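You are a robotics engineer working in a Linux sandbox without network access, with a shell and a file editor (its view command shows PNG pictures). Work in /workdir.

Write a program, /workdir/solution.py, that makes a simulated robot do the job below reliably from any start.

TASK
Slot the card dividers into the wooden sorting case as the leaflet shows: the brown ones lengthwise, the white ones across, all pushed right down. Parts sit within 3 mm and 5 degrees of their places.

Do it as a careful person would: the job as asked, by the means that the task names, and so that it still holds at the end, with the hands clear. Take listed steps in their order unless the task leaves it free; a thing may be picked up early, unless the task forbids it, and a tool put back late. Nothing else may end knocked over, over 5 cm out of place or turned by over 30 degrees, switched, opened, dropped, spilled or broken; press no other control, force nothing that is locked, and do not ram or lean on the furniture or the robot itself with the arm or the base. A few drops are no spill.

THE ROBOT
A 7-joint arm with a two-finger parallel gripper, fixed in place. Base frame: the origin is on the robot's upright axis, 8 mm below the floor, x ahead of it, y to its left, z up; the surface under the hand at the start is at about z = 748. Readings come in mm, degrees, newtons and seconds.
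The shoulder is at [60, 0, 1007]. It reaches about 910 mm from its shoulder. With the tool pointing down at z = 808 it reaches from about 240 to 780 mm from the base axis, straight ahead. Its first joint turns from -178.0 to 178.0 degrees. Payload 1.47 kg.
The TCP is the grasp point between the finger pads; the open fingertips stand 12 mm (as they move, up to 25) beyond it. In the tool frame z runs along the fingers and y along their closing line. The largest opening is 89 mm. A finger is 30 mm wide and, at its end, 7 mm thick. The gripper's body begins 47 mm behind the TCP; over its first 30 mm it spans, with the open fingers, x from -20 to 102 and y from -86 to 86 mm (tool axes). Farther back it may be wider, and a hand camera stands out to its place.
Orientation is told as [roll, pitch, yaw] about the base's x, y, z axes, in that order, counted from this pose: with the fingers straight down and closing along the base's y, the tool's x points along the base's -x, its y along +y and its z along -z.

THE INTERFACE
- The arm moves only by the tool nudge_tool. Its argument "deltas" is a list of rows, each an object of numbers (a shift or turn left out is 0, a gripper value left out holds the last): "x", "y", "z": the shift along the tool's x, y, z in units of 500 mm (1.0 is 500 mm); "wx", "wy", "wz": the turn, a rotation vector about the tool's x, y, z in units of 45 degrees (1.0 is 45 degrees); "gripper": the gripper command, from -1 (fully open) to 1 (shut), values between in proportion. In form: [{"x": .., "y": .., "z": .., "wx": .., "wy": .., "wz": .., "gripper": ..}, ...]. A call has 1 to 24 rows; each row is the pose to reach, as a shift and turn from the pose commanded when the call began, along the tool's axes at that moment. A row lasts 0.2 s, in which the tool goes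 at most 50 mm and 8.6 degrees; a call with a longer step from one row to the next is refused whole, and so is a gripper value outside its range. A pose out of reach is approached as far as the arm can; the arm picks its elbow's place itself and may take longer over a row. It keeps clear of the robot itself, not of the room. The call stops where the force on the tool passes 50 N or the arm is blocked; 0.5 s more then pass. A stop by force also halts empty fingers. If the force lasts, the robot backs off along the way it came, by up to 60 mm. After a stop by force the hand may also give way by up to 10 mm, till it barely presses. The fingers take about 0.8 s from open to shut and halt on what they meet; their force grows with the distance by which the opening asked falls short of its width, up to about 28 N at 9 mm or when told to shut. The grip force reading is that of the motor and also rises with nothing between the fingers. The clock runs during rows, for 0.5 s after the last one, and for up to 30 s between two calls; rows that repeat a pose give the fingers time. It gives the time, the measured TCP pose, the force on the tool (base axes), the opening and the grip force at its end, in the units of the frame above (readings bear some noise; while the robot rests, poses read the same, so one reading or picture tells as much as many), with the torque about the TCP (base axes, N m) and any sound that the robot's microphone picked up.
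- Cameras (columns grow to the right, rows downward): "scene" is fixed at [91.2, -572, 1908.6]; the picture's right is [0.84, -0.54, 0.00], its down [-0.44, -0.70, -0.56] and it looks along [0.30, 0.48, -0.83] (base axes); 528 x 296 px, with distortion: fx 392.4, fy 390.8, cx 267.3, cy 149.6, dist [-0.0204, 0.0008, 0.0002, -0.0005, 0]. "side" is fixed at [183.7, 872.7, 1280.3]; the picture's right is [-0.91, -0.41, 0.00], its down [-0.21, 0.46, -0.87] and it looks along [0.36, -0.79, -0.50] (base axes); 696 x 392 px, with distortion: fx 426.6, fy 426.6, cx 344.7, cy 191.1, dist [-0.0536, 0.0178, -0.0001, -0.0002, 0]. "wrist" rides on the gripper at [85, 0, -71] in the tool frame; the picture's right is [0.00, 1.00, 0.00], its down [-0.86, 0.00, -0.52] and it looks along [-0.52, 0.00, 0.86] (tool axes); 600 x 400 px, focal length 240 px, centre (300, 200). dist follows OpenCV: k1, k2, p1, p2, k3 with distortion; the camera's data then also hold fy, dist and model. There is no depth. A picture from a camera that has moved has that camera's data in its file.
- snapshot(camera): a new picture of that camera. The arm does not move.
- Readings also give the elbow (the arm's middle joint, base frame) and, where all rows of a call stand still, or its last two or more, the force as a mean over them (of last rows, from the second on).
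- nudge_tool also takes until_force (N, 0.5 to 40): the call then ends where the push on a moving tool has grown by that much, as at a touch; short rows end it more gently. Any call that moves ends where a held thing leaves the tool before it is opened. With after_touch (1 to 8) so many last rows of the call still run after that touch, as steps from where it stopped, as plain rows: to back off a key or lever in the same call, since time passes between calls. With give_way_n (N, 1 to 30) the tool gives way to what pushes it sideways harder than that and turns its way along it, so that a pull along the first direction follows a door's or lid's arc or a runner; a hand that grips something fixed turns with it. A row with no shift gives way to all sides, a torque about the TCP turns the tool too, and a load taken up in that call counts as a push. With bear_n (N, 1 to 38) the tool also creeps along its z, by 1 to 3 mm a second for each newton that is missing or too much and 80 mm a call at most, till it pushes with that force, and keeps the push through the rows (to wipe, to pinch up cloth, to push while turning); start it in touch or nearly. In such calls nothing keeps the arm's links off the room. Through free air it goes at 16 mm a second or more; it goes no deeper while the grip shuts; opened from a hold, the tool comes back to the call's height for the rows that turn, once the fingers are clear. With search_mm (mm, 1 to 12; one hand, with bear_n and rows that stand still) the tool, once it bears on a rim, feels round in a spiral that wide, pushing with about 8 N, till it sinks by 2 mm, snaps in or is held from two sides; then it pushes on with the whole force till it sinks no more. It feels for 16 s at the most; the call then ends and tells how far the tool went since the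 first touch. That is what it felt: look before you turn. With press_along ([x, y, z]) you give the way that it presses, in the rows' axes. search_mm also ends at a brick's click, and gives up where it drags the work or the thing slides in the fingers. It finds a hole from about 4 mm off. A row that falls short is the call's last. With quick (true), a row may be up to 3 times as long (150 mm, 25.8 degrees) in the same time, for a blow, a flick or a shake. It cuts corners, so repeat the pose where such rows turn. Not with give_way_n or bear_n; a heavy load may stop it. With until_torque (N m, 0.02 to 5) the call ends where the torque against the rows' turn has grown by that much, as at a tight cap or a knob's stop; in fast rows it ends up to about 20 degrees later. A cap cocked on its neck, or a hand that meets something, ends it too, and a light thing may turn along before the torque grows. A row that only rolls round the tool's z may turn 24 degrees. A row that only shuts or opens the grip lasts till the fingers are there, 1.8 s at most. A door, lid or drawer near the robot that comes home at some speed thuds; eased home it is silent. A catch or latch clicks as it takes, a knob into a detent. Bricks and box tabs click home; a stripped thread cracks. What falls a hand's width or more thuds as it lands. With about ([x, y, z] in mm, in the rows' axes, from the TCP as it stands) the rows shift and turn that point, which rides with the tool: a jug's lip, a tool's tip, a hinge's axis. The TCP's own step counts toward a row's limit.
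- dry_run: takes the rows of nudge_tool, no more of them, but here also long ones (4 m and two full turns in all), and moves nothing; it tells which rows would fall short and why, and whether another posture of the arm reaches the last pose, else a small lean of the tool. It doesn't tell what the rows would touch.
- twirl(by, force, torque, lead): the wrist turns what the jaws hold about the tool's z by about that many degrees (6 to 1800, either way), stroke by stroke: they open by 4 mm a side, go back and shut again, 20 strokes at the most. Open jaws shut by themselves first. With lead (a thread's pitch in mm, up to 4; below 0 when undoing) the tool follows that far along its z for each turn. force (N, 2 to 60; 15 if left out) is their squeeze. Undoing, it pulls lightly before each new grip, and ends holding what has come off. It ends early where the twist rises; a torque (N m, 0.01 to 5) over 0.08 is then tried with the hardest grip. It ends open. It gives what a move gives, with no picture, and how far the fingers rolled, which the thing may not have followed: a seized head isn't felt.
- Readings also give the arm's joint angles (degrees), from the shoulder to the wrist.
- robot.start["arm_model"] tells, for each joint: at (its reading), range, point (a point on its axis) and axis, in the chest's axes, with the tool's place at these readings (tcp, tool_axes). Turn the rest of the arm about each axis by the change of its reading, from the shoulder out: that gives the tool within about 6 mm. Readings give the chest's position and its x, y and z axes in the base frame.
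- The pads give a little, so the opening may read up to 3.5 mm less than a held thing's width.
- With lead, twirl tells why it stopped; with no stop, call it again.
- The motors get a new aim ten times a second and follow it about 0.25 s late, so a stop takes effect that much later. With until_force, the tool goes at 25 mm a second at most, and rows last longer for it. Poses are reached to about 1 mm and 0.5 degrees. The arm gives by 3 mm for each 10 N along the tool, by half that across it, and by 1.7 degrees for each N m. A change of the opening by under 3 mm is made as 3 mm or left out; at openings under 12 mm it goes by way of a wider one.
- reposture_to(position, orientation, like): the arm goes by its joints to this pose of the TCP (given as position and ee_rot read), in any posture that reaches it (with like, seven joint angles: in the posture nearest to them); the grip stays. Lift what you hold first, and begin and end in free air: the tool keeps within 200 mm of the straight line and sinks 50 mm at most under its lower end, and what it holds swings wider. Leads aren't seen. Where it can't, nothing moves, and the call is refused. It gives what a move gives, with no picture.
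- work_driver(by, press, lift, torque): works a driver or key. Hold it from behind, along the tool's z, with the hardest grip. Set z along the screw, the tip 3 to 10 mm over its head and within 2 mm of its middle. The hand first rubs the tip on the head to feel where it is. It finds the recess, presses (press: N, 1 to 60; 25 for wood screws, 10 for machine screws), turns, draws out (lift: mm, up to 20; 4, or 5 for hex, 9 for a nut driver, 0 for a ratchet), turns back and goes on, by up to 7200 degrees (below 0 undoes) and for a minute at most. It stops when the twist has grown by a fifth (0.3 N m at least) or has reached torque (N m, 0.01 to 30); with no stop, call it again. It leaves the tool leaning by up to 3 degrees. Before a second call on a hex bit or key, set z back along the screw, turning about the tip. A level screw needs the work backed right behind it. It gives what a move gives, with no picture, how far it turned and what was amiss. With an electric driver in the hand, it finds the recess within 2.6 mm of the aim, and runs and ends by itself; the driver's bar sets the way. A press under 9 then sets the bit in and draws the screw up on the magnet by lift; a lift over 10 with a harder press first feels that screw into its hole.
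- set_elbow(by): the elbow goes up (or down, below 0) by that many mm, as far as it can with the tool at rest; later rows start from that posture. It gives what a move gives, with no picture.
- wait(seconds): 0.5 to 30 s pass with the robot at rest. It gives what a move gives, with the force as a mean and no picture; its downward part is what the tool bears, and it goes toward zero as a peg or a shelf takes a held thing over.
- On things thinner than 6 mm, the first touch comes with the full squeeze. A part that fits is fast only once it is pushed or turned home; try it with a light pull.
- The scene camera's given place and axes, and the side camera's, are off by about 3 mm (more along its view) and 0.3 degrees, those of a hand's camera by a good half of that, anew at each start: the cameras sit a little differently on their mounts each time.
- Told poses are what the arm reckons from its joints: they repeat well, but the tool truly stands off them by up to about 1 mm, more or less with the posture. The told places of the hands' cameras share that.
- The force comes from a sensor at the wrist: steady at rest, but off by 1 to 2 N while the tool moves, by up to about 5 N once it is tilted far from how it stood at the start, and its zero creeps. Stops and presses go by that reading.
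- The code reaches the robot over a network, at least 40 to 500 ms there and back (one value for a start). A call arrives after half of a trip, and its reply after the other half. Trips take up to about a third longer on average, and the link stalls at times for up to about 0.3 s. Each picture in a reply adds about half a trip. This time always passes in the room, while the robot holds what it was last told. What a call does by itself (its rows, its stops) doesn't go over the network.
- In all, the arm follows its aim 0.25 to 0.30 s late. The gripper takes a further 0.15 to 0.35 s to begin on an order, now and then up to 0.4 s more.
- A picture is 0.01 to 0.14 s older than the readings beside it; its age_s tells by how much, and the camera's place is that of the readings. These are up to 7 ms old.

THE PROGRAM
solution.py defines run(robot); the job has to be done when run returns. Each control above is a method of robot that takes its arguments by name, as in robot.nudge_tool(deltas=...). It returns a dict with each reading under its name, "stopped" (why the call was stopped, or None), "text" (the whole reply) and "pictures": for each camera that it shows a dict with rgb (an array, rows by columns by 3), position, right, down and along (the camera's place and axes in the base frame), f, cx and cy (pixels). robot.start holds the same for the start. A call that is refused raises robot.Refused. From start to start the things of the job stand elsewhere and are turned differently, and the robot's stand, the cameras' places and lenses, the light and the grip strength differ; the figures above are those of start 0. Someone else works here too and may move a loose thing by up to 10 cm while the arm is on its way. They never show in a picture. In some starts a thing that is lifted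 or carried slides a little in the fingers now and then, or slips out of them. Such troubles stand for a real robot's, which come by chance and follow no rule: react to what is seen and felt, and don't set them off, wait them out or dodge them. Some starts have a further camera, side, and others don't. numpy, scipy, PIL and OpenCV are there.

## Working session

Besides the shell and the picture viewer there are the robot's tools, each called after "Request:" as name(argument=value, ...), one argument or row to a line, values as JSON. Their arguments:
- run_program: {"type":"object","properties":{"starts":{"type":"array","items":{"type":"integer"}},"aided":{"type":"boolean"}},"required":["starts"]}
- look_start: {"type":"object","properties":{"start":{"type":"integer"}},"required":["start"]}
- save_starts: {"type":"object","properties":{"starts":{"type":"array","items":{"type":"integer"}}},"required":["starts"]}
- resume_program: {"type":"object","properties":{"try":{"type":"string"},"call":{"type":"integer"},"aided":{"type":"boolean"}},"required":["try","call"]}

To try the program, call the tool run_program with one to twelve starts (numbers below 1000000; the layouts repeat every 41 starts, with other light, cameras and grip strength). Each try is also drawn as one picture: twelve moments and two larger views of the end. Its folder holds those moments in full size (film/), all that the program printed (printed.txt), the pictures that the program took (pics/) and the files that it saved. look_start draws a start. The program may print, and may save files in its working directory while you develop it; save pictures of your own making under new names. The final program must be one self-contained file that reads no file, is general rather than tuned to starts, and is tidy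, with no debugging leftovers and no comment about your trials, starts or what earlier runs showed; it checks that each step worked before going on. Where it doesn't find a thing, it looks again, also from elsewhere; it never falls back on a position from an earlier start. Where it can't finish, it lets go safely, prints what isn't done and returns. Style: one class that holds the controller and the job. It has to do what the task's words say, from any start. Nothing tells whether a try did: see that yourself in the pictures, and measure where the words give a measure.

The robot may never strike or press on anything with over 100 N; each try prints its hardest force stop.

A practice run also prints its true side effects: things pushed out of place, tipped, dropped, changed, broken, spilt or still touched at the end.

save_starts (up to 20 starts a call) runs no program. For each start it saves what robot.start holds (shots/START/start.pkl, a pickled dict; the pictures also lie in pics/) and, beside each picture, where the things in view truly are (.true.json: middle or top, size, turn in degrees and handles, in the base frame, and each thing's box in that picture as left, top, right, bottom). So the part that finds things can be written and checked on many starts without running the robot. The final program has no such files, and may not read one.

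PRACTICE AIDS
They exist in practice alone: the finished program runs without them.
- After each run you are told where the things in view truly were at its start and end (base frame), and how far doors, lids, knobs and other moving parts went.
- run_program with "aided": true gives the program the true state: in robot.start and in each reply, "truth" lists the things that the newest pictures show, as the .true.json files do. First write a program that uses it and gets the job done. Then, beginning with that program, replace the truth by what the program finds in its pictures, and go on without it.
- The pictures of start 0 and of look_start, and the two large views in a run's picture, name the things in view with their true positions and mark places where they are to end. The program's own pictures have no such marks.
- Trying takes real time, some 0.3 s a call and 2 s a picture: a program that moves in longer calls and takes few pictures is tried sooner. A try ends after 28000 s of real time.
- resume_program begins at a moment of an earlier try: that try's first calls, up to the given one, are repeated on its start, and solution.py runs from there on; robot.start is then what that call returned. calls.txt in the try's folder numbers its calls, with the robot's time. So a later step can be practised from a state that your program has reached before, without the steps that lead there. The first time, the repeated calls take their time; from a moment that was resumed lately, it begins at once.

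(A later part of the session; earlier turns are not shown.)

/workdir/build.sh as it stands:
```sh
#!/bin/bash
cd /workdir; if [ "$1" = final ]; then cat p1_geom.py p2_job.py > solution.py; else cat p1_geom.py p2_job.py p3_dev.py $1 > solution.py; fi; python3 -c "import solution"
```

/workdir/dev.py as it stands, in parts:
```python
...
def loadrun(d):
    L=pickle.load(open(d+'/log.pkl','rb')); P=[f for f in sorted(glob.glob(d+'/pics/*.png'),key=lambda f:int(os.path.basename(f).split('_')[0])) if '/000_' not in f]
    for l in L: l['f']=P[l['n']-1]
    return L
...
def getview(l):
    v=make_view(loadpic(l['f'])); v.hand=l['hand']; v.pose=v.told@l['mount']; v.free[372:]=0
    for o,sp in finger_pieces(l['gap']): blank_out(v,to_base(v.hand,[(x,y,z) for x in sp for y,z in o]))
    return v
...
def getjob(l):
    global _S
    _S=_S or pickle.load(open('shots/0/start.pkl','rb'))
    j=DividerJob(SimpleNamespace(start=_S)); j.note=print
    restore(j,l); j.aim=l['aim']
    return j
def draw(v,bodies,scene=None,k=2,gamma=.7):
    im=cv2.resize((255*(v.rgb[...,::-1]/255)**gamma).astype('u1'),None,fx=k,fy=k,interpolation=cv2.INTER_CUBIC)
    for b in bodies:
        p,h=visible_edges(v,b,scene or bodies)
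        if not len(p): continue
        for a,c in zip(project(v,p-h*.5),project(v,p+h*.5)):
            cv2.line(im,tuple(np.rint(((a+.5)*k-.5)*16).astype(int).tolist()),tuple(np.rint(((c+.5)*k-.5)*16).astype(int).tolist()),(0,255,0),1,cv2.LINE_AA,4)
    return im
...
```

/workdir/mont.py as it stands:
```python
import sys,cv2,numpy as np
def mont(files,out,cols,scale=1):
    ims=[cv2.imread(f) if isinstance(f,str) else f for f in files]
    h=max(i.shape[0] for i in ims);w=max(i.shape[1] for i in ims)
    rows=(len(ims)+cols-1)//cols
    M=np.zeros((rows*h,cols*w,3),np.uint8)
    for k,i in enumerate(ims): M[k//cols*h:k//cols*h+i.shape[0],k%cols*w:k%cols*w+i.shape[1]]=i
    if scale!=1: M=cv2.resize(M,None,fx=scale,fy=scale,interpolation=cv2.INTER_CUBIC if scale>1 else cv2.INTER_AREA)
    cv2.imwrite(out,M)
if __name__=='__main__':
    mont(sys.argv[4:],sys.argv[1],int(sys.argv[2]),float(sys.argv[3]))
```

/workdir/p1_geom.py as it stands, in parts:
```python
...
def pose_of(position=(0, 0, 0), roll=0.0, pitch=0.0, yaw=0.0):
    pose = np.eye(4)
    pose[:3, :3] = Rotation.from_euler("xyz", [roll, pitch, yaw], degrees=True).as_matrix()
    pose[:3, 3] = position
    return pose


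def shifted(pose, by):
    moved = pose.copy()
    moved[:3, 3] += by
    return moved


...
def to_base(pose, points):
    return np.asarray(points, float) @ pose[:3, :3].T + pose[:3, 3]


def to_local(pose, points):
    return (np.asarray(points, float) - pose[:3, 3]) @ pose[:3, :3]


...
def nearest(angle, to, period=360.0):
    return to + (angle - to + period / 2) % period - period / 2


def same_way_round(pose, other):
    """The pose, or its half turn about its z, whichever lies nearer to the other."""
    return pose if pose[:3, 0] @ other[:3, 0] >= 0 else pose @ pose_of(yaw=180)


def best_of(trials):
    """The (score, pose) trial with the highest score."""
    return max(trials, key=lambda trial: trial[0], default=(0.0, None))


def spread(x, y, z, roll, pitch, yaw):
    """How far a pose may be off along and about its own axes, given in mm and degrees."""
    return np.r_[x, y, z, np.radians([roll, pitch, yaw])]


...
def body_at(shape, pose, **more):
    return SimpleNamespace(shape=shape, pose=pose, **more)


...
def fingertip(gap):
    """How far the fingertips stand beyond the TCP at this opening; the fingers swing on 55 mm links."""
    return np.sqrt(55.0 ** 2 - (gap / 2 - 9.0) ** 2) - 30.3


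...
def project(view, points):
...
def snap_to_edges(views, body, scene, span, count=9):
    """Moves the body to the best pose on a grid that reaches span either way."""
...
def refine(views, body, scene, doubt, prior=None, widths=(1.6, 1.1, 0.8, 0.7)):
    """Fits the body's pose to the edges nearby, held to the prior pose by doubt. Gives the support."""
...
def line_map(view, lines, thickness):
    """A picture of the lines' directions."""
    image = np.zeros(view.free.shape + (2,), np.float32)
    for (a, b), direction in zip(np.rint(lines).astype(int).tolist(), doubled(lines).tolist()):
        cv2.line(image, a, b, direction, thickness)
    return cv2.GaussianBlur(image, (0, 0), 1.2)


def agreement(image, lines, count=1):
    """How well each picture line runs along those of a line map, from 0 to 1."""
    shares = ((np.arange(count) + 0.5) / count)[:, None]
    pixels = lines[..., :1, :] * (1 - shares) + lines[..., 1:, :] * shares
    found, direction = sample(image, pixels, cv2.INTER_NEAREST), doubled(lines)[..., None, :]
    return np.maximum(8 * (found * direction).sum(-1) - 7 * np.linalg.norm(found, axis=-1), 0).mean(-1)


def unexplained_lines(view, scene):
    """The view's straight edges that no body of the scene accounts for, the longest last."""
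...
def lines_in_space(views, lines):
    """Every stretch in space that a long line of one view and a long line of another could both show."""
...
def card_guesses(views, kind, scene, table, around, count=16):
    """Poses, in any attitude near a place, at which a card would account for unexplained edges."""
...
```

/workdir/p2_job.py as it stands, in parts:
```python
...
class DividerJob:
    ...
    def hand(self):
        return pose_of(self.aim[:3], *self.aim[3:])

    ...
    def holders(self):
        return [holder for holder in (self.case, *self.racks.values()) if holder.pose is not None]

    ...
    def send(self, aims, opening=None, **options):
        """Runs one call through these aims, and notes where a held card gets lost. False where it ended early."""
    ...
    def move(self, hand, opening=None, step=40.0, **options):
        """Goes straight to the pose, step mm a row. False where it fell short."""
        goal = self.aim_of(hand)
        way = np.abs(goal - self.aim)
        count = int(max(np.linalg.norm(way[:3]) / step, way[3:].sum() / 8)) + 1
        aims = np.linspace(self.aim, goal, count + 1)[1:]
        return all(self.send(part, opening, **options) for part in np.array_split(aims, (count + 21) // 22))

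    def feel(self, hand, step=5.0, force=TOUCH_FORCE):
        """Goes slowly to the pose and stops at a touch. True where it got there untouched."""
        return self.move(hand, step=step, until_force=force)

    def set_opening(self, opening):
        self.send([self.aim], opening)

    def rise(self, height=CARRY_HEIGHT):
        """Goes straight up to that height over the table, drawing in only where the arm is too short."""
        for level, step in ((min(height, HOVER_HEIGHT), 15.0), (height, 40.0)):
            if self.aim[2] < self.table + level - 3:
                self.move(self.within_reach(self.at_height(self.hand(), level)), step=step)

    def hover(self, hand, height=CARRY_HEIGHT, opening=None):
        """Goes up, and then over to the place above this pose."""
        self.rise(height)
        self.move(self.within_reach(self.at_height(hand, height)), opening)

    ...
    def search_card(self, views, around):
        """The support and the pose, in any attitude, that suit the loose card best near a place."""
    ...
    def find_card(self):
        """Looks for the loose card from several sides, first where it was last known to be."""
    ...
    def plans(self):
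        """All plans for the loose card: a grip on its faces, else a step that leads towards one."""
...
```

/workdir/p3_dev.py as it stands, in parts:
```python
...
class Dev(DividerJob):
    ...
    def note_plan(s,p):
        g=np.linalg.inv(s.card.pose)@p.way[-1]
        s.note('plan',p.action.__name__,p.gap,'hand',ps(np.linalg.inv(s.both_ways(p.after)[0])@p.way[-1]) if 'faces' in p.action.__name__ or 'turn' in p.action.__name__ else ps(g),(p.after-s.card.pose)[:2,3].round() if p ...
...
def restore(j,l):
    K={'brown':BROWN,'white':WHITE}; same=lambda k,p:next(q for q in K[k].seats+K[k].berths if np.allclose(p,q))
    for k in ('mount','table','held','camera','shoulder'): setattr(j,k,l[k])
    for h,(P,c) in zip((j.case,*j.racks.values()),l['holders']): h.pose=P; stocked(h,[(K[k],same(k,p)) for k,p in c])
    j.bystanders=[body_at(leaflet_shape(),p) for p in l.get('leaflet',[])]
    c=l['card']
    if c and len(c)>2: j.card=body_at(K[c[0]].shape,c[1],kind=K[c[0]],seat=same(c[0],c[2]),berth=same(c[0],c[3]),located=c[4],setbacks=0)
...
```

```bash
cd /workdir && python3 rep.py 014
```

```text
014_start26 low 0.79 c38 p6 DROP | b 0.84 [52 -90 0] | b 0.8 [52 -90 0] | faces 32 [60 0 33.3 0 0 0] | held [-60 0 -33.3 0 0 0] true [-57.1 -4 -45.7] 11 | insert 0 1.5 33.7 | insert 0 -1.5 30.6 | insert 2.5 0 31.7 | insert -2.5 0 31.9 | insert 4 0 32.0 | insert -4 0 32.5 | held [-60 0 -33.3 0 0 0] true [-58.5 -2.4 -44.5] 11 | search case 1 0.79 [-8.7 -0.9 -0.1 0 0 1.6] 0.1s | held [-60 0 -33.3 0 0 0] true [-59 -2.5 -44.1] 11 | held [-60 0 -33.3 0 0 0] true [-59.5 -1.3 -44] 11 | held [-60 0 -41.9 0 0 0] true [-60.2 -2.2 -44.9] 10 | search case 3 0.82 [-8.7 -1.4 -0.1 0 0 1.5] 1.2s | held [-60 0 -41.9 0 0 0] true [-58.9 -2.1 -44.1] 10 | touch 22.6 | b 0.61 [38 179 1] err [-1 -1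 -20] | turn_over 14.0 [0 0 41.7 0 0 0] | b 0.8 [52 -90 0] | faces 25 [0 0 33.6 0 0 0] 
 c201 p27 DROP | b 0.68 [8 98 -1] | edges 68.0 [-110 30.2 0 90 0 180] 
 c221 p30 >> row 1: the held thing left the too [159.6, 497.8, 773.6] [-8.0, 0.7, -131.1] | b 0.34 [-22 138 0] err [-48 -148 -173] | b 0.24 [-22 140 1] err [-17 -153 -167] | b 0.34 [-15 -101 -46] err [184 115 24] | b 0.78 [7 98 -1] | b 0.71 [8 -98 1] | edges 68.0 [110 -30.2 0 90 0 0] | b 0.79 [64 -90 -6] | faces 25 [0 0 33.6 0 0 0] | b 0.81 [27 -35 0] | END 1 leaflet 1 nofollow 10
014_start27 low 0.87 c40 p7 DROP | b 0.85 [57 -1 -6] 
 c71 p11 DROP | b 0.3 [-34 -36 0] err [-117 156 185] | b 0.63 [24 143 0] err [77 -138 -120] | b 0.39 [46 4 1] err [-1 53 -26] | b 0.79 [35 -24 0] | b 0.31 [-26 -35 0] err [-26 157 172] | b 0.22 [-21 143 -2] err [17 -154 -158] | b 0.32 [41 2 0] err [-2 19 -18] | b 0.7 [41 -26 0] err [-4 1 -7] | b 0.36 [-23 -36 0] err [-69 155 171] | b 0.27 [-24 -152 0] err [231 272 -217] | b 0.81 [34 -24 0] | b 0.84 [35 -24 0] | END 1 leaflet 1 nofollow 0
014_start28 low 0.68 c60 p9 DROP | b 0.69 [49 43 0] | faces 24 [0 0 41.6 0 0 0] | b 0.62 [39 0 0] | search brown rack 1 0.68 [-0.3 -3.6 0 0 0 0.1] 0.2s 
 c125 p18 DROP | b 0.18 [37 177 0] err [-37 -48 6] | b 0.22 [45 4 0] err [39 -33 -13] | b 0.23 [40 0 0] err [-1 20 -16] | b 0.73 [30 -91 0] | faces 19 [-110 0 41.7 0 0 0] 
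 c226 p36 DROP | w 0.54 [26 -38 1] err [-99 100 87] | w 0.54 [37 27 0] err [15 93 -48] | w 0.51 [25 -39 0] err [114 97 92] | w 0.5 [31 -4 0] err [80 151 16] | w 0.74 [30 21 0] | faces 14.0 [80 0 22.7 0 0 0] 
 c311 p54 DROP | w 0.77 [37 2 0] 
 c341 p58 DROP | w 0.81 [37 -1 0] 
 c371 p63 DROP | w 0.26 [35 -4 0] err [-1 102 -4] | w 0.82 [69 90 0] | w 0.53 [55 -41 -21] err [-24 96 70] | w 0.46 [31 175 0] err [-112 -150 -18] | w 0.27 [38 4 1] err [0 20 -15] | w 0.62 [43 -178 -3] err [26 -83 12] | w 0.51 [39 13 2] err [-3 -21 4] | w 0.33 [72 -26 -4] err [66 177 40] | w 0.55 [36 24 3] err [-2 93 -54] | w 0.8 [44 2 -2] err [-3 -12 -5] | w 0.61 [29 -153 1] err [-109 -145 -40] | w 0.46 [33 40 41] err [-173 28 -47] | END 7 leaflet 1 nofollow 0
```

```bash
cd /workdir && grep -n -E 'plan|CARD|DROP' runs/014_start26/dev.txt | cut -c1-40 | tr '\n' ';' ; cat > t7.py <<'E'
from dev import *
L=loadrun('runs/014_start26')
print([t for t in L[13]['truth'] if t.get('tilt')])
ims=[]
for i in (11,13):
    l=L[i]; j=getjob(l); v=getview(l)
    ims.append(draw(v,[],k=1.3))
mont(ims,'m1.png',2)
E
python3 t7.py
```

```text
7:60 c30 p6 plan lift_by_faces 14.0 hand;8:74 c38 p6 DROP;11:92 c50 p9 CARD brown 0.84 [326. 499. ;14:110 c60 p12 CARD brown 0.8 [326. 499.;15:110 c61 p12 plan lift_by_faces 32 han;39:233 c140 p21 CARD brown 0.61 [346. 42;40:233 c141 p21 plan turn_over 14.0 hand;43:285 c167 p24 CARD brown 0.8 [ 314.  5;44:285 c168 p24 plan lift_by_faces 25 ha;50:335 c193 p27 plan lift_by_faces 14.0 ;51:349 c201 p27 DROP;54:369 c213 p30 CARD brown 0.68 [230. 58;55:369 c214 p30 plan lift_by_edges 68.0 ;59:422 c240 p33 CARD brown 0.34 [ 89. 39;62:440 c250 p36 CARD brown 0.24 [ 68. 42;65:458 c260 p39 CARD brown 0.34 [ 229.  ;68:478 c270 p42 CARD brown 0.78 [230. 58;71:495 c280 p45 CARD brown 0.71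 [ 230.  ;72:495 c281 p45 plan lift_by_edges 68.0 ;75:546 c306 p48 CARD brown 0.79 [ 309.  ;76:546 c307 p48 plan lift_by_faces 25 ha;79:587 c327 p51 CARD brown 0.81 [ 284.  ;[{'name': 'long divider', 'centre': [336.0, 424.0, 862.0], 'size': [278.0, 3.0, 62.0], 'yaw': 129.0, 'tilt': 11, 'foot_top_z': [816.0, 908.0]}]
```

View /workdir/m1.png

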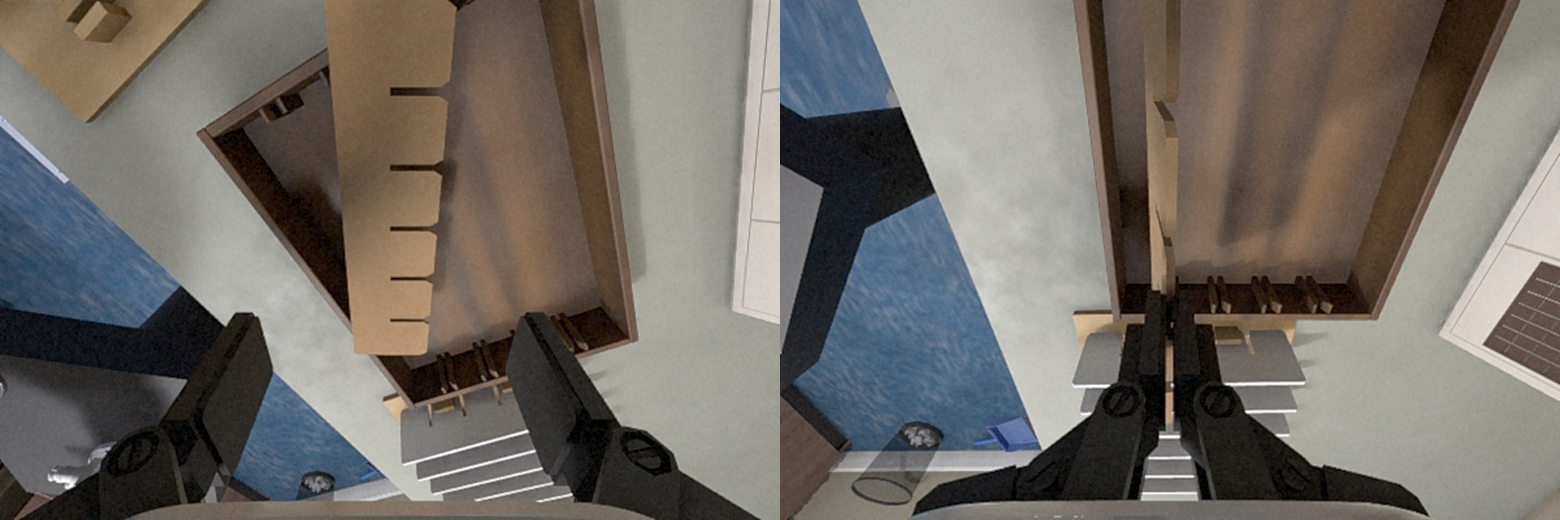

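```bash
cd /workdir && cat > res.sh <<'E'
#!/bin/bash
# res.sh RUN PIC extra.py : builds a solution that restores the job state logged at that picture (as STATE); prints the call number
cd /workdir; python3 - <<P > st.py
import pickle,sys
l=pickle.load(open('runs/$1/log.pkl','rb'))[$2]; print('call',l['calls'],file=sys.stderr); print('STATE=pickle.loads(%r)'%pickle.dumps(l))
P
./build.sh "st.py $3"
E
chmod +x res.sh
cat > x3.py <<'E'
def tr(j,tag):
    r=j.robot.snapshot(camera='scene'); H=j.hand(); t=min(r['truth'],key=lambda t:np.linalg.norm(t['centre']-H[:3,3])+1000*(t['size'][1]>5))
    print(tag,to_local(H,t['centre']).round(1),t['centre'],t.get('tilt'),t['foot_top_z'],j.reading['finger_gap'],j.reading['force'])
def run(robot):
    j=Dev(robot); restore(j,STATE); j.card.pose=pose_of((326,499,790)); j.find_card()
    p=next(filter(j.arm_can_follow,j.plans())); j.note_plan(p)
    j.hover(p.way[0],135,p.gap); j.set_opening(p.gap)
    for h in p.way: tr(j,j.feel(h))
    j.set_opening(0); tr(j,'shut'); j.rise(); tr(j,'up')
E
./res.sh 014_start26 12 x3.py
```

```text
call 60
```

Request:
resume_program(
  try="014_start26",
  call=60,
  aided=true,
)

```text
start 26: the program ran to its end; ended at 149 s after 26 calls; force stops 0; side effects: st long3 is still touched; picture: runs/015_start26/film.png
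truly, at the start (base frame, mm): wooden sorting case middle [385.0, 466.0, 763.0], turned -50.0 degrees; long divider middle [114.0, 698.0, 777.0], turned 45.0 degrees; long divider middle [142.0, 670.0, 777.0], turned 45.0 degrees; long divider middle [171.0, 642.0, 777.0], turned 45.0 degrees; long divider middle [199.0, 614.0, 777.0], turned 45.0 degrees; short divider middle [477.0, 284.0, 777.0], turned 41.0 degrees; short divider middle [502.0, 255.0, 777.0], turned 41.0 degrees; short divider middle [527.0, 226.0, 777.0], turned 41.0 degrees; short divider middle [552.0, 198.0, 777.0], turned 41.0 degrees; short divider middle [576.0, 169.0, 777.0], turned 41.0 degrees; short divider middle [601.0, 140.0, 777.0], turned 41.0 degrees; long divider rack middle [157.0, 656.0, 752.0], turned -45.0 degrees
truly, at the end (base frame, mm): wooden sorting case middle [385.0, 466.0, 763.0], turned -50.0 degrees; long divider middle [114.0, 698.0, 777.0], turned 45.0 degrees; long divider middle [142.0, 670.0, 777.0], turned 45.0 degrees; long divider middle [171.0, 642.0, 777.0], turned 45.0 degrees; long divider middle [307.0, 493.0, 878.0], turned 98.0 degrees; short divider middle [477.0, 284.0, 777.0], turned 41.0 degrees; short divider middle [502.0, 255.0, 777.0], turned 41.0 degrees; short divider middle [527.0, 226.0, 777.0], turned 41.0 degrees; short divider middle [552.0, 198.0, 777.0], turned 41.0 degrees; short divider middle [576.0, 169.0, 777.0], turned 41.0 degrees; short divider middle [601.0, 140.0, 777.0], turned 41.0 degrees; long divider rack middle [157.0, 656.0, 752.0], turned -45.0 degrees; short divider rack middle [539.0, 212.0, 752.0], turned -49.0 degrees; divider leaflet middle [620.0, 667.0, 870.0], turned -50.0 degrees
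True [-59.2 -10.4 -54.4] [327.0, 498.0, 789.0] 90 [788.0, 791.0] 31.5 [-0.3, 1.9, -2.0]
True [-59.2 -10.4 -24.4] [327.0, 498.0, 789.0] 90 [788.0, 791.0] 31.5 [-0.3, 2.1, -2.0]
True [-58.9  -2.4 -36.5] [324.0, 497.0, 794.0] 80 [788.0, 801.0] 31.5 [-0.6, 1.8, -2.2]
True [-58.9   5.3 -42.8] [315.0, 495.0, 801.0] 68 [788.0, 814.0] 31.5 [-0.2, 2.1, -2.1]
shut [-58.2  -7.8 -44.5] [305.0, 492.0, 809.0] 61 [783.0, 835.0] 3.6 [-0.3, 1.9, -1.6]
up [-58.7  -3.6 -45.7] [307.0, 493.0, 878.0] 54 [848.0, 908.0] 3.3 [-0.3, 1.9, -2.4]
```

```bash
cd /workdir && cat > x3.py <<'E'
def tr(j,tag,show=True):
    j.send([j.aim]); r=j.robot.snapshot(camera='scene'); H=pose_of(j.reading['position'],*j.reading['ee_rot']); t=min(r['truth'],key=lambda t:np.linalg.norm(t['centre']-np.array([326,499,790]))+1000*(t['size'][1]>5))
    if show: print(tag,to_local(H,t['centre']).round(1),t.get('tilt'),np.subtract(t['foot_top_z'],788),j.reading['finger_gap'],j.reading['grasp_force'],j.reading['force'][2],end=' | ')
    return t
def run(robot):
    j=Dev(robot); restore(j,STATE)
    for mode,offset,depth,tip in (('arc',40,22,45),('shut',40,22,45),('shut',60,22,45),('arc',40,22,35),('shut',40,14,45)):
        t=tr(j,'',0); print('\n',mode,offset,depth,tip,end=' ')
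        if t.get('tilt')!=90: print(t); break
        card=pose_of((*t['centre'][:2],j.table+51.5),roll=-90,yaw=nearest(t['yaw'],-80,180))
        st=[card@pose_of(-31*Z,roll=a)@pose_of(31*Z) for a in (0,tip/2,tip)]; sl=np.cos(np.radians([tip,tip/2,0]))
        gap=round(depth*np.tan(np.radians(tip))+3/sl[0]+6); m=[to_base(s,(31-depth/2/k)*Z) for s,k in zip(st,sl)]
        way=[shifted(st[2]@pose_of((offset,0,31-depth+fingertip(gap))),a-m[2]) for a in m]; e=way[0]@pose_of((depth+8)*Z)
        j.move(shifted(e,20*Z),gap); j.set_opening(gap); j.feel(e); j.feel(way[0])
        if mode=='shut': j.set_opening(0); tr(j,'pinch')
        j.move(way[1],step=5); j.move(way[2],step=5); tr(j,'arc')
        if mode=='arc': j.set_opening(0); tr(j,'shut')
        j.move(shifted(way[2],30*Z),step=15); tr(j,'up'); j.move(way[2],step=8); j.set_opening(gap+6); j.move(way[1],step=5); j.move(way[0],step=5); j.move(e,step=10)
E
./res.sh 014_start26 12 x3.py
```

```text
call 60
```

Request:
resume_program(
  try="014_start26",
  call=60,
  aided=true,
)

```text
start 26: the program ran to its end; ended at 239 s after 105 calls; force stops 0; side effects: none; picture: runs/016_start26/film.png
truly, at the start (base frame, mm): wooden sorting case middle [385.0, 466.0, 763.0], turned -50.0 degrees; long divider middle [114.0, 698.0, 777.0], turned 45.0 degrees; long divider middle [142.0, 670.0, 777.0], turned 45.0 degrees; long divider middle [171.0, 642.0, 777.0], turned 45.0 degrees; long divider middle [199.0, 614.0, 777.0], turned 45.0 degrees; short divider middle [477.0, 284.0, 777.0], turned 41.0 degrees; short divider middle [502.0, 255.0, 777.0], turned 41.0 degrees; short divider middle [527.0, 226.0, 777.0], turned 41.0 degrees; short divider middle [552.0, 198.0, 777.0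], turned 41.0 degrees; short divider middle [576.0, 169.0, 777.0], turned 41.0 degrees; short divider middle [601.0, 140.0, 777.0], turned 41.0 degrees; long divider rack middle [157.0, 656.0, 752.0], turned -45.0 degrees
truly, at the end (base frame, mm): wooden sorting case middle [385.0, 467.0, 763.0], turned -51.0 degrees; long divider middle [114.0, 698.0, 777.0], turned 45.0 degrees; long divider middle [142.0, 670.0, 777.0], turned 45.0 degrees; long divider middle [171.0, 642.0, 777.0], turned 45.0 degrees; long divider middle [295.0, 487.0, 789.0], turned 89.0 degrees; short divider middle [477.0, 284.0, 777.0], turned 41.0 degrees; short divider middle [502.0, 255.0, 777.0], turned 41.0 degrees; short divider middle [527.0, 226.0, 777.0], turned 41.0 degrees; short divider middle [552.0, 198.0, 777.0], turned 41.0 degrees; short divider middle [576.0, 169.0, 777.0], turned 41.0 degrees; short divider middle [601.0, 140.0, 777.0], turned 41.0 degrees; long divider rack middle [157.0, 656.0, 752.0], turned -45.0 degrees; short divider rack middle [539.0, 212.0, 752.0], turned -49.0 degrees; divider leaflet middle [620.0, 667.0, 870.0], turned -50.0 degrees

 arc 40 22 45 arc [-39.9   5.  -41. ] 66 [ 0. 27.] 31.5 0.0 -2.1 | shut [-40.1  -6.5 -43.5] 60 [-4. 45.] 4.5 25.6 -0.1 | up [-39.3  -1.1 -45.5] 48 [14. 76.] 3.3 25.2 -2.2 | 
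 shut 40 22 45 pinch [-39.7 -10.4 -28.7] 82 [ 0. 11.] 17.7 28.0 8.8 | arc [-39.1   0.3 -33.4] 45 [ 0. 47.] 2.7 25.1 -2.2 | up [-39.2  -0.  -33.1] 45 [28. 77.] 2.7 24.6 -2.5 | 
 shut 60 22 45 pinch [-61.  -11.1 -28. ] 83 [ 0. 10.] 18.0 27.9 9.0 | arc [-60.4  -0.  -33.3] 45 [ 0. 47.] 2.7 25.2 -2.2 | up [-60.3   0.3 -32.8] 45 [30. 77.] 2.7 25.3 -2.1 | 
 arc 40 22 35 arc [-39.6   4.6 -39.2] 69 [ 0. 25.] 24.9 0.1 -2.8 | shut [-39.8  -1.1 -40.1] 59 [-3. 40.] 3.6 24.8 0.5 | up [-40.1   0.  -40.2] 56 [22. 68.] 2.7 24.5 -3.0 | 
 shut 40 14 45 pinch [-39.9 -14.4 -34. ] 86 [-1.  8.] 12.9 28.6 5.1 | arc [-39.8   0.1 -41.8] 45 [ 0. 46.] 2.7 25.0 -2.3 | up [-39.8  -0.2 -41.4] 45 [30. 76.] 3.3 24.9 -2.4 |
```

```bash
cd /workdir && cat > tri.py <<'E'
from dev import *
def triples(pat):
    for d in sorted(sum([glob.glob('runs/'+p+'*') for p in pat],[])):
        L=loadrun(d); i=0
        while i<len(L)-2:
            if all(l['tag']=='look_round' and l['card'] and l['held'] is None for l in L[i:i+3]):
                yield d,i,L[i:i+3],L; i+=3
            else: i+=1
def stray(j,ls):
    known=np.array([(h.pose@p)[:3,3] for h in j.holders() for k,p in h.cards])
    T=[t for l in ls for t in l['truth'] if t.get('size',[0,0])[1]==3 and np.linalg.norm(known-t['centre'],axis=1).min()>6]
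    return T[0] if T else None
if __name__=='__main__':
    import sys; ims=[]
    for a in sys.argv[1:]:
        r,i=a.split(':'); L=loadrun('runs/'+r)[int(i):int(i)+3]; j=getjob(L[0]); t=stray(j,L); print(t)
        for l in L:
            v=getview(l); im=draw(v,[],k=1)
            if t: cv2.circle(im,project(v,t['centre']).astype(int).tolist(),4,(0,0,255),1)
            ims.append(im)
    mont(ims,'m1.png',3,.85)
E
python3 -c "
from tri import *
print([(d[5:],i) for d,i,_,_ in triples(['014_start27'])][:1])"; python3 tri.py 014_start27:12 014_start28:19 014_start28:37 014_start28:70
```

```text
[('014_start27', 8)]
{'name': 'long divider', 'centre': [283.0, 483.0, 772.0], 'size': [278.0, 3.0, 62.0], 'yaw': 55.0, 'tilt': 24, 'foot_top_z': [743.0, 801.0]}
{'name': 'long divider', 'centre': [446.0, 427.0, 777.0], 'size': [278.0, 3.0, 62.0], 'yaw': 24.0, 'tilt': 90, 'foot_top_z': [775.0, 778.0]}
{'name': 'short divider', 'centre': [523.0, -13.0, 777.0], 'size': [197.0, 3.0, 62.0], 'yaw': 21.0, 'tilt': 21, 'foot_top_z': [747.0, 806.0]}
{'name': 'short divider', 'centre': [513.0, 104.0, 817.0], 'size': [197.0, 3.0, 62.0], 'yaw': 15.0, 'tilt': 90, 'foot_top_z': [815.0, 818.0]}
```

View /workdir/m1.png

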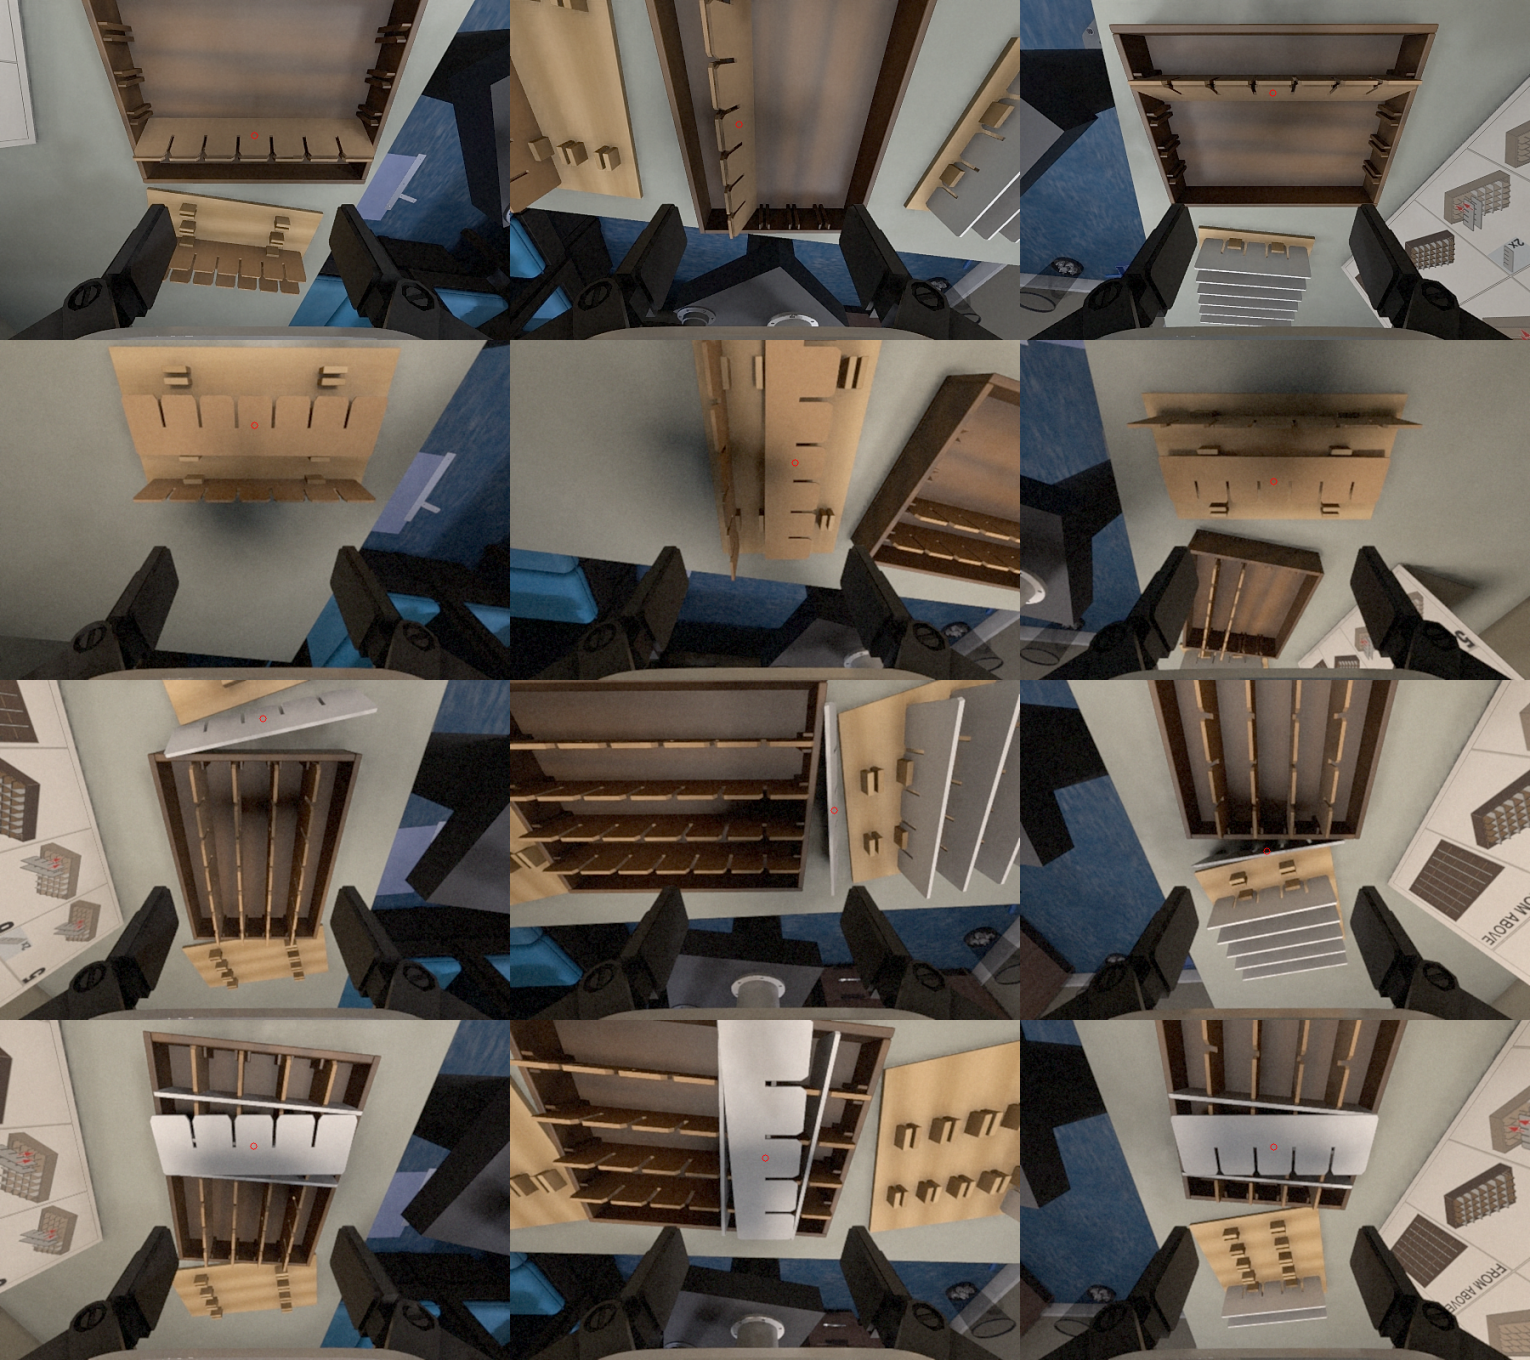

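```bash
cd /workdir && cat > mkset.py <<'E'
from tri import *
import sys
try: S=pickle.load(open('set.pkl','rb'))
except: S=[]
for d,i,ls,L in triples(sys.argv[1:]):
    if any(s[0]==d and s[1]==i for s in S): continue
    j=getjob(ls[0]); t=stray(j,ls)
    if not t: continue
    K=KIND[ls[0]['card'][0]]; V=[getview(l) for l in ls]; T=[]
    for h in j.holders():
        b=body_at(h.shape,h.pose); snap_to_edges(V,b,j.holders(),spread(4,4,0,0,0,1)); 
        if refine(V,b,[],spread(3,3,.05,.01,.01,1))>.6: h.pose=b.pose
    tilt=t.get('tilt',0); H=np.diff(t['foot_top_z'])[0]; C=[]
    for p in np.arange(0,min(tilt,180-tilt,35)+.1,.25):
        r=np.degrees(np.arccos(np.clip(np.cos(np.radians(tilt))/np.cos(np.radians(p)),-1,1))); P=pose_of(roll=r,pitch=p)
        C.append((abs(np.abs(P[2,:3])@(K.length,3,62)-H),r,p))
    _,r,p=min(C)
    for a,b,c in product((r,-r,180-r,r-180),(p,-p),(0,)):
        B=body_at(K.shape,pose_of(t['centre'],a,b,t['yaw'])); snap_to_edges(V,B,j.holders(),spread(1,1.5,1.5,0,.5,.5),3); T.append((refine(V,B,j.holders(),spread(2,2,2,2,1,1)),B.pose))
    q,P=best_of(T); S.append((d,i,P,q))
pickle.dump(S,open('set.pkl','wb')); print(len(S),np.array([s[3] for s in S]))
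E
python3 mkset.py 010 011 013 014
cat > t10.py <<'E'
from tri import *
import sys
S=pickle.load(open('set.pkl','rb'))
def case(k):
    d,i,P,q=S[k]; ls=loadrun(d)[i:i+3]; j=getjob(ls[0]); K=KIND[ls[0]['card'][0]]; j.card=body_at(K.shape,P,kind=K,located=False)
    V=[getview(l) for l in ls]
    for h in j.holders():
        b=body_at(h.shape,h.pose); snap_to_edges(V,b,[],spread(4,4,0,0,0,1))
        if refine(V,b,[],spread(3,3,.05,.01,.01,1))>.6: h.pose=b.pose
    return j,V,P,q,(V[0].hand+V[2].hand)[:3,3]/2
def err(P,Q,K):
    c=[(x*K.length/2,0,z*31) for x in(-1,1) for z in(-1,1)]; return np.linalg.norm(to_base(P,c)-to_base(same_way_round(Q,P),c),axis=1).max()
def one(k):
    j,V,P,q,mid=case(k); t0=time.time(); s,Q=j.search_card(V,mid)
    return k,q,s,err(P,Q,j.card.kind),np.linalg.norm(mid[:2]-P[:2,3]),time.time()-t0
if __name__=='__main__':
    from multiprocessing import Pool
    R=np.array(Pool(2).map(one,[int(a) for a in sys.argv[1:]] or range(len(S)))); ok=R[:,3]<3.5
    print('ok',ok.sum(),'of',len(R),'minscore',np.sort(R[ok,2])[:6],'t',R[:,5].mean().round(1)); print(R[~ok,:5])
E
python3 t10.py
```

```text
59 [0.68 0.84 0.89 0.83 0.91 0.83 0.92 0.82 0.91 0.84 0.8  0.82 0.8  0.68 0.74 0.7  0.68 0.78 0.71 0.79 0.81 0.85 0.8  0.79 0.8  0.79 0.82 0.85 0.8  0.76 0.81 0.74 0.81 0.84 0.69 0.77 0.71 0.74 0.76
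 0.73 0.74 0.83 0.88 0.94 0.74 0.77 0.81 0.85 0.8  0.88 0.82 0.87 0.82 0.81 0.82 0.77 0.82 0.82 0.77]
ok 27 of 59 minscore [0.68 0.69 0.71 0.73 0.74 0.77] t 2.6
[[  0.     0.68   0.17 457.95  63.77]
 [ 11.     0.82   0.61 106.77   0.98]
 [ 14.     0.74   0.34 404.03  85.6 ]
 [ 15.     0.7    0.24 411.66  49.63]
 [ 16.     0.68   0.34 411.99 200.77]
 [ 22.     0.8    0.32 389.01  24.9 ]
 [ 23.     0.79   0.63 395.65  85.93]
 [ 24.     0.8    0.45 114.06 204.64]
 [ 26.     0.82   0.31 385.68   0.45]
 [ 27.     0.85   0.23  78.38 214.99]
 [ 28.     0.8    0.32  80.04 151.61]
 [ 29.     0.76   0.7    8.09 157.51]
 [ 30.     0.81   0.37 379.03   4.79]
 [ 31.     0.74   0.27 471.38 137.17]
 [ 36.     0.71   0.18  95.39  31.59]
 [ 37.     0.74   0.24  70.91 130.54]
 [ 38.     0.76   0.23 441.19 270.95]
 [ 40.     0.74   0.54 341.96  75.93]
 [ 41.     0.83   0.52 299.64 192.9 ]
 [ 42.     0.88   0.51 486.2  278.49]
 [ 43.     0.94   0.5  460.4  339.42]
 [ 47.     0.85   0.29 211.79  79.09]
 [ 49.     0.88   0.53 263.47   0.41]
 [ 50.     0.82   0.46 318.14 165.92]
 [ 51.     0.87   0.27 132.77  58.95]
 [ 52.     0.82   0.62 179.17 257.93]
 [ 53.     0.81   0.51 353.19 144.3 ]
 [ 54.     0.82   0.33 346.97 292.67]
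 [ 55.     0.77   0.54 206.51 182.67]
 [ 56.     0.82   0.8  358.   165.16]
 [ 57.     0.82   0.61 370.56 300.96]
 [ 58.     0.77   0.46 403.97 214.08]]
```

```bash
cd /workdir && cat > t7.py <<'E'
from t10 import *
def one(k):
    j,views,P,q,around=case(k); kind=j.card.kind; table=j.table
    lines = [unexplained_lines(view, j.holders()) for view in views]
    maps = [line_map(view, found, 3) for view, found in zip(views, lines)]
    def merit(ends, samples=1):
        shares = sum(agreement(image, project(view, ends), samples) for view, image in zip(views, maps))
        return shares, np.linalg.norm(ends[..., 1, :] - ends[..., 0, :], axis=-1)
    edges = lines_in_space(views, lines)
    edges = edges[(np.abs(edges[..., 2] - table - 70) < 75).all(1)& (np.linalg.norm((edges - around)[..., :2], axis=2) < 380).all(1)& (np.linalg.norm(edges[:, 1] - edges[:, 0], axis=1) < kind.length + 10)]
    shares, lengths = merit(edges, 12); edges = edges[np.argsort((1.3 - shares) * lengths)]
    loc=to_local(P,edges); d=np.hypot(loc[...,1],np.abs(loc[...,2])-31).max(1); good=np.flatnonzero(d<4)
    face = kind.shape.second[:, 1] > 0.5
    outline = (kind.shape.middle[face, None] * (1, 0, 1) + np.array([[-1], [1]]) * kind.shape.half[face, None])
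    G=card_guesses(views,kind,j.holders(),table,around)
    sc=np.prod(merit(np.array([to_base(p, outline) for p in [P]+G])), axis=0).sum(1)
    return f'{k} n{len(edges)} rank{good[:1]} sc{sc[:3].astype(int)} err{min(err(P,g,kind) for g in G):.0f}'
from multiprocessing import Pool
print(*Pool(2).map(one,[0,11,14,15,22,23,24,26,30,36,37,40,41,47,49,51,53,56]),sep='\n')
E
python3 t7.py
```

```text
0 n1093 rank[0] sc[1615 1886 1865] err421
11 n3099 rank[162] sc[1763 2126 1950] err133
14 n2103 rank[137] sc[1840 1627 1576] err340
15 n2427 rank[135] sc[1915 1826 1795] err385
22 n1351 rank[14] sc[1692 1571 1550] err384
23 n1629 rank[82] sc[ 768 2123 1818] err274
24 n3944 rank[450] sc[ 283 2102 2078] err358
26 n1417 rank[19] sc[1472 1587 1586] err384
30 n1794 rank[9] sc[1396 1645 1620] err301
36 n1253 rank[0] sc[1549 1584 1578] err428
37 n1379 rank[128] sc[1377 1598 1584] err393
40 n2828 rank[26] sc[ 819 1339 1283] err328
41 n3047 rank[35] sc[ 744 1591 1588] err323
47 n1700 rank[16] sc[1182 1507 1332] err247
49 n2600 rank[8] sc[1218 1420 1353] err257
51 n1913 rank[0] sc[1308 1350 1343] err260
53 n1073 rank[] sc[ 871 1510 1507] err315
56 n996 rank[149] sc[ 825 1551 1528] err279
```

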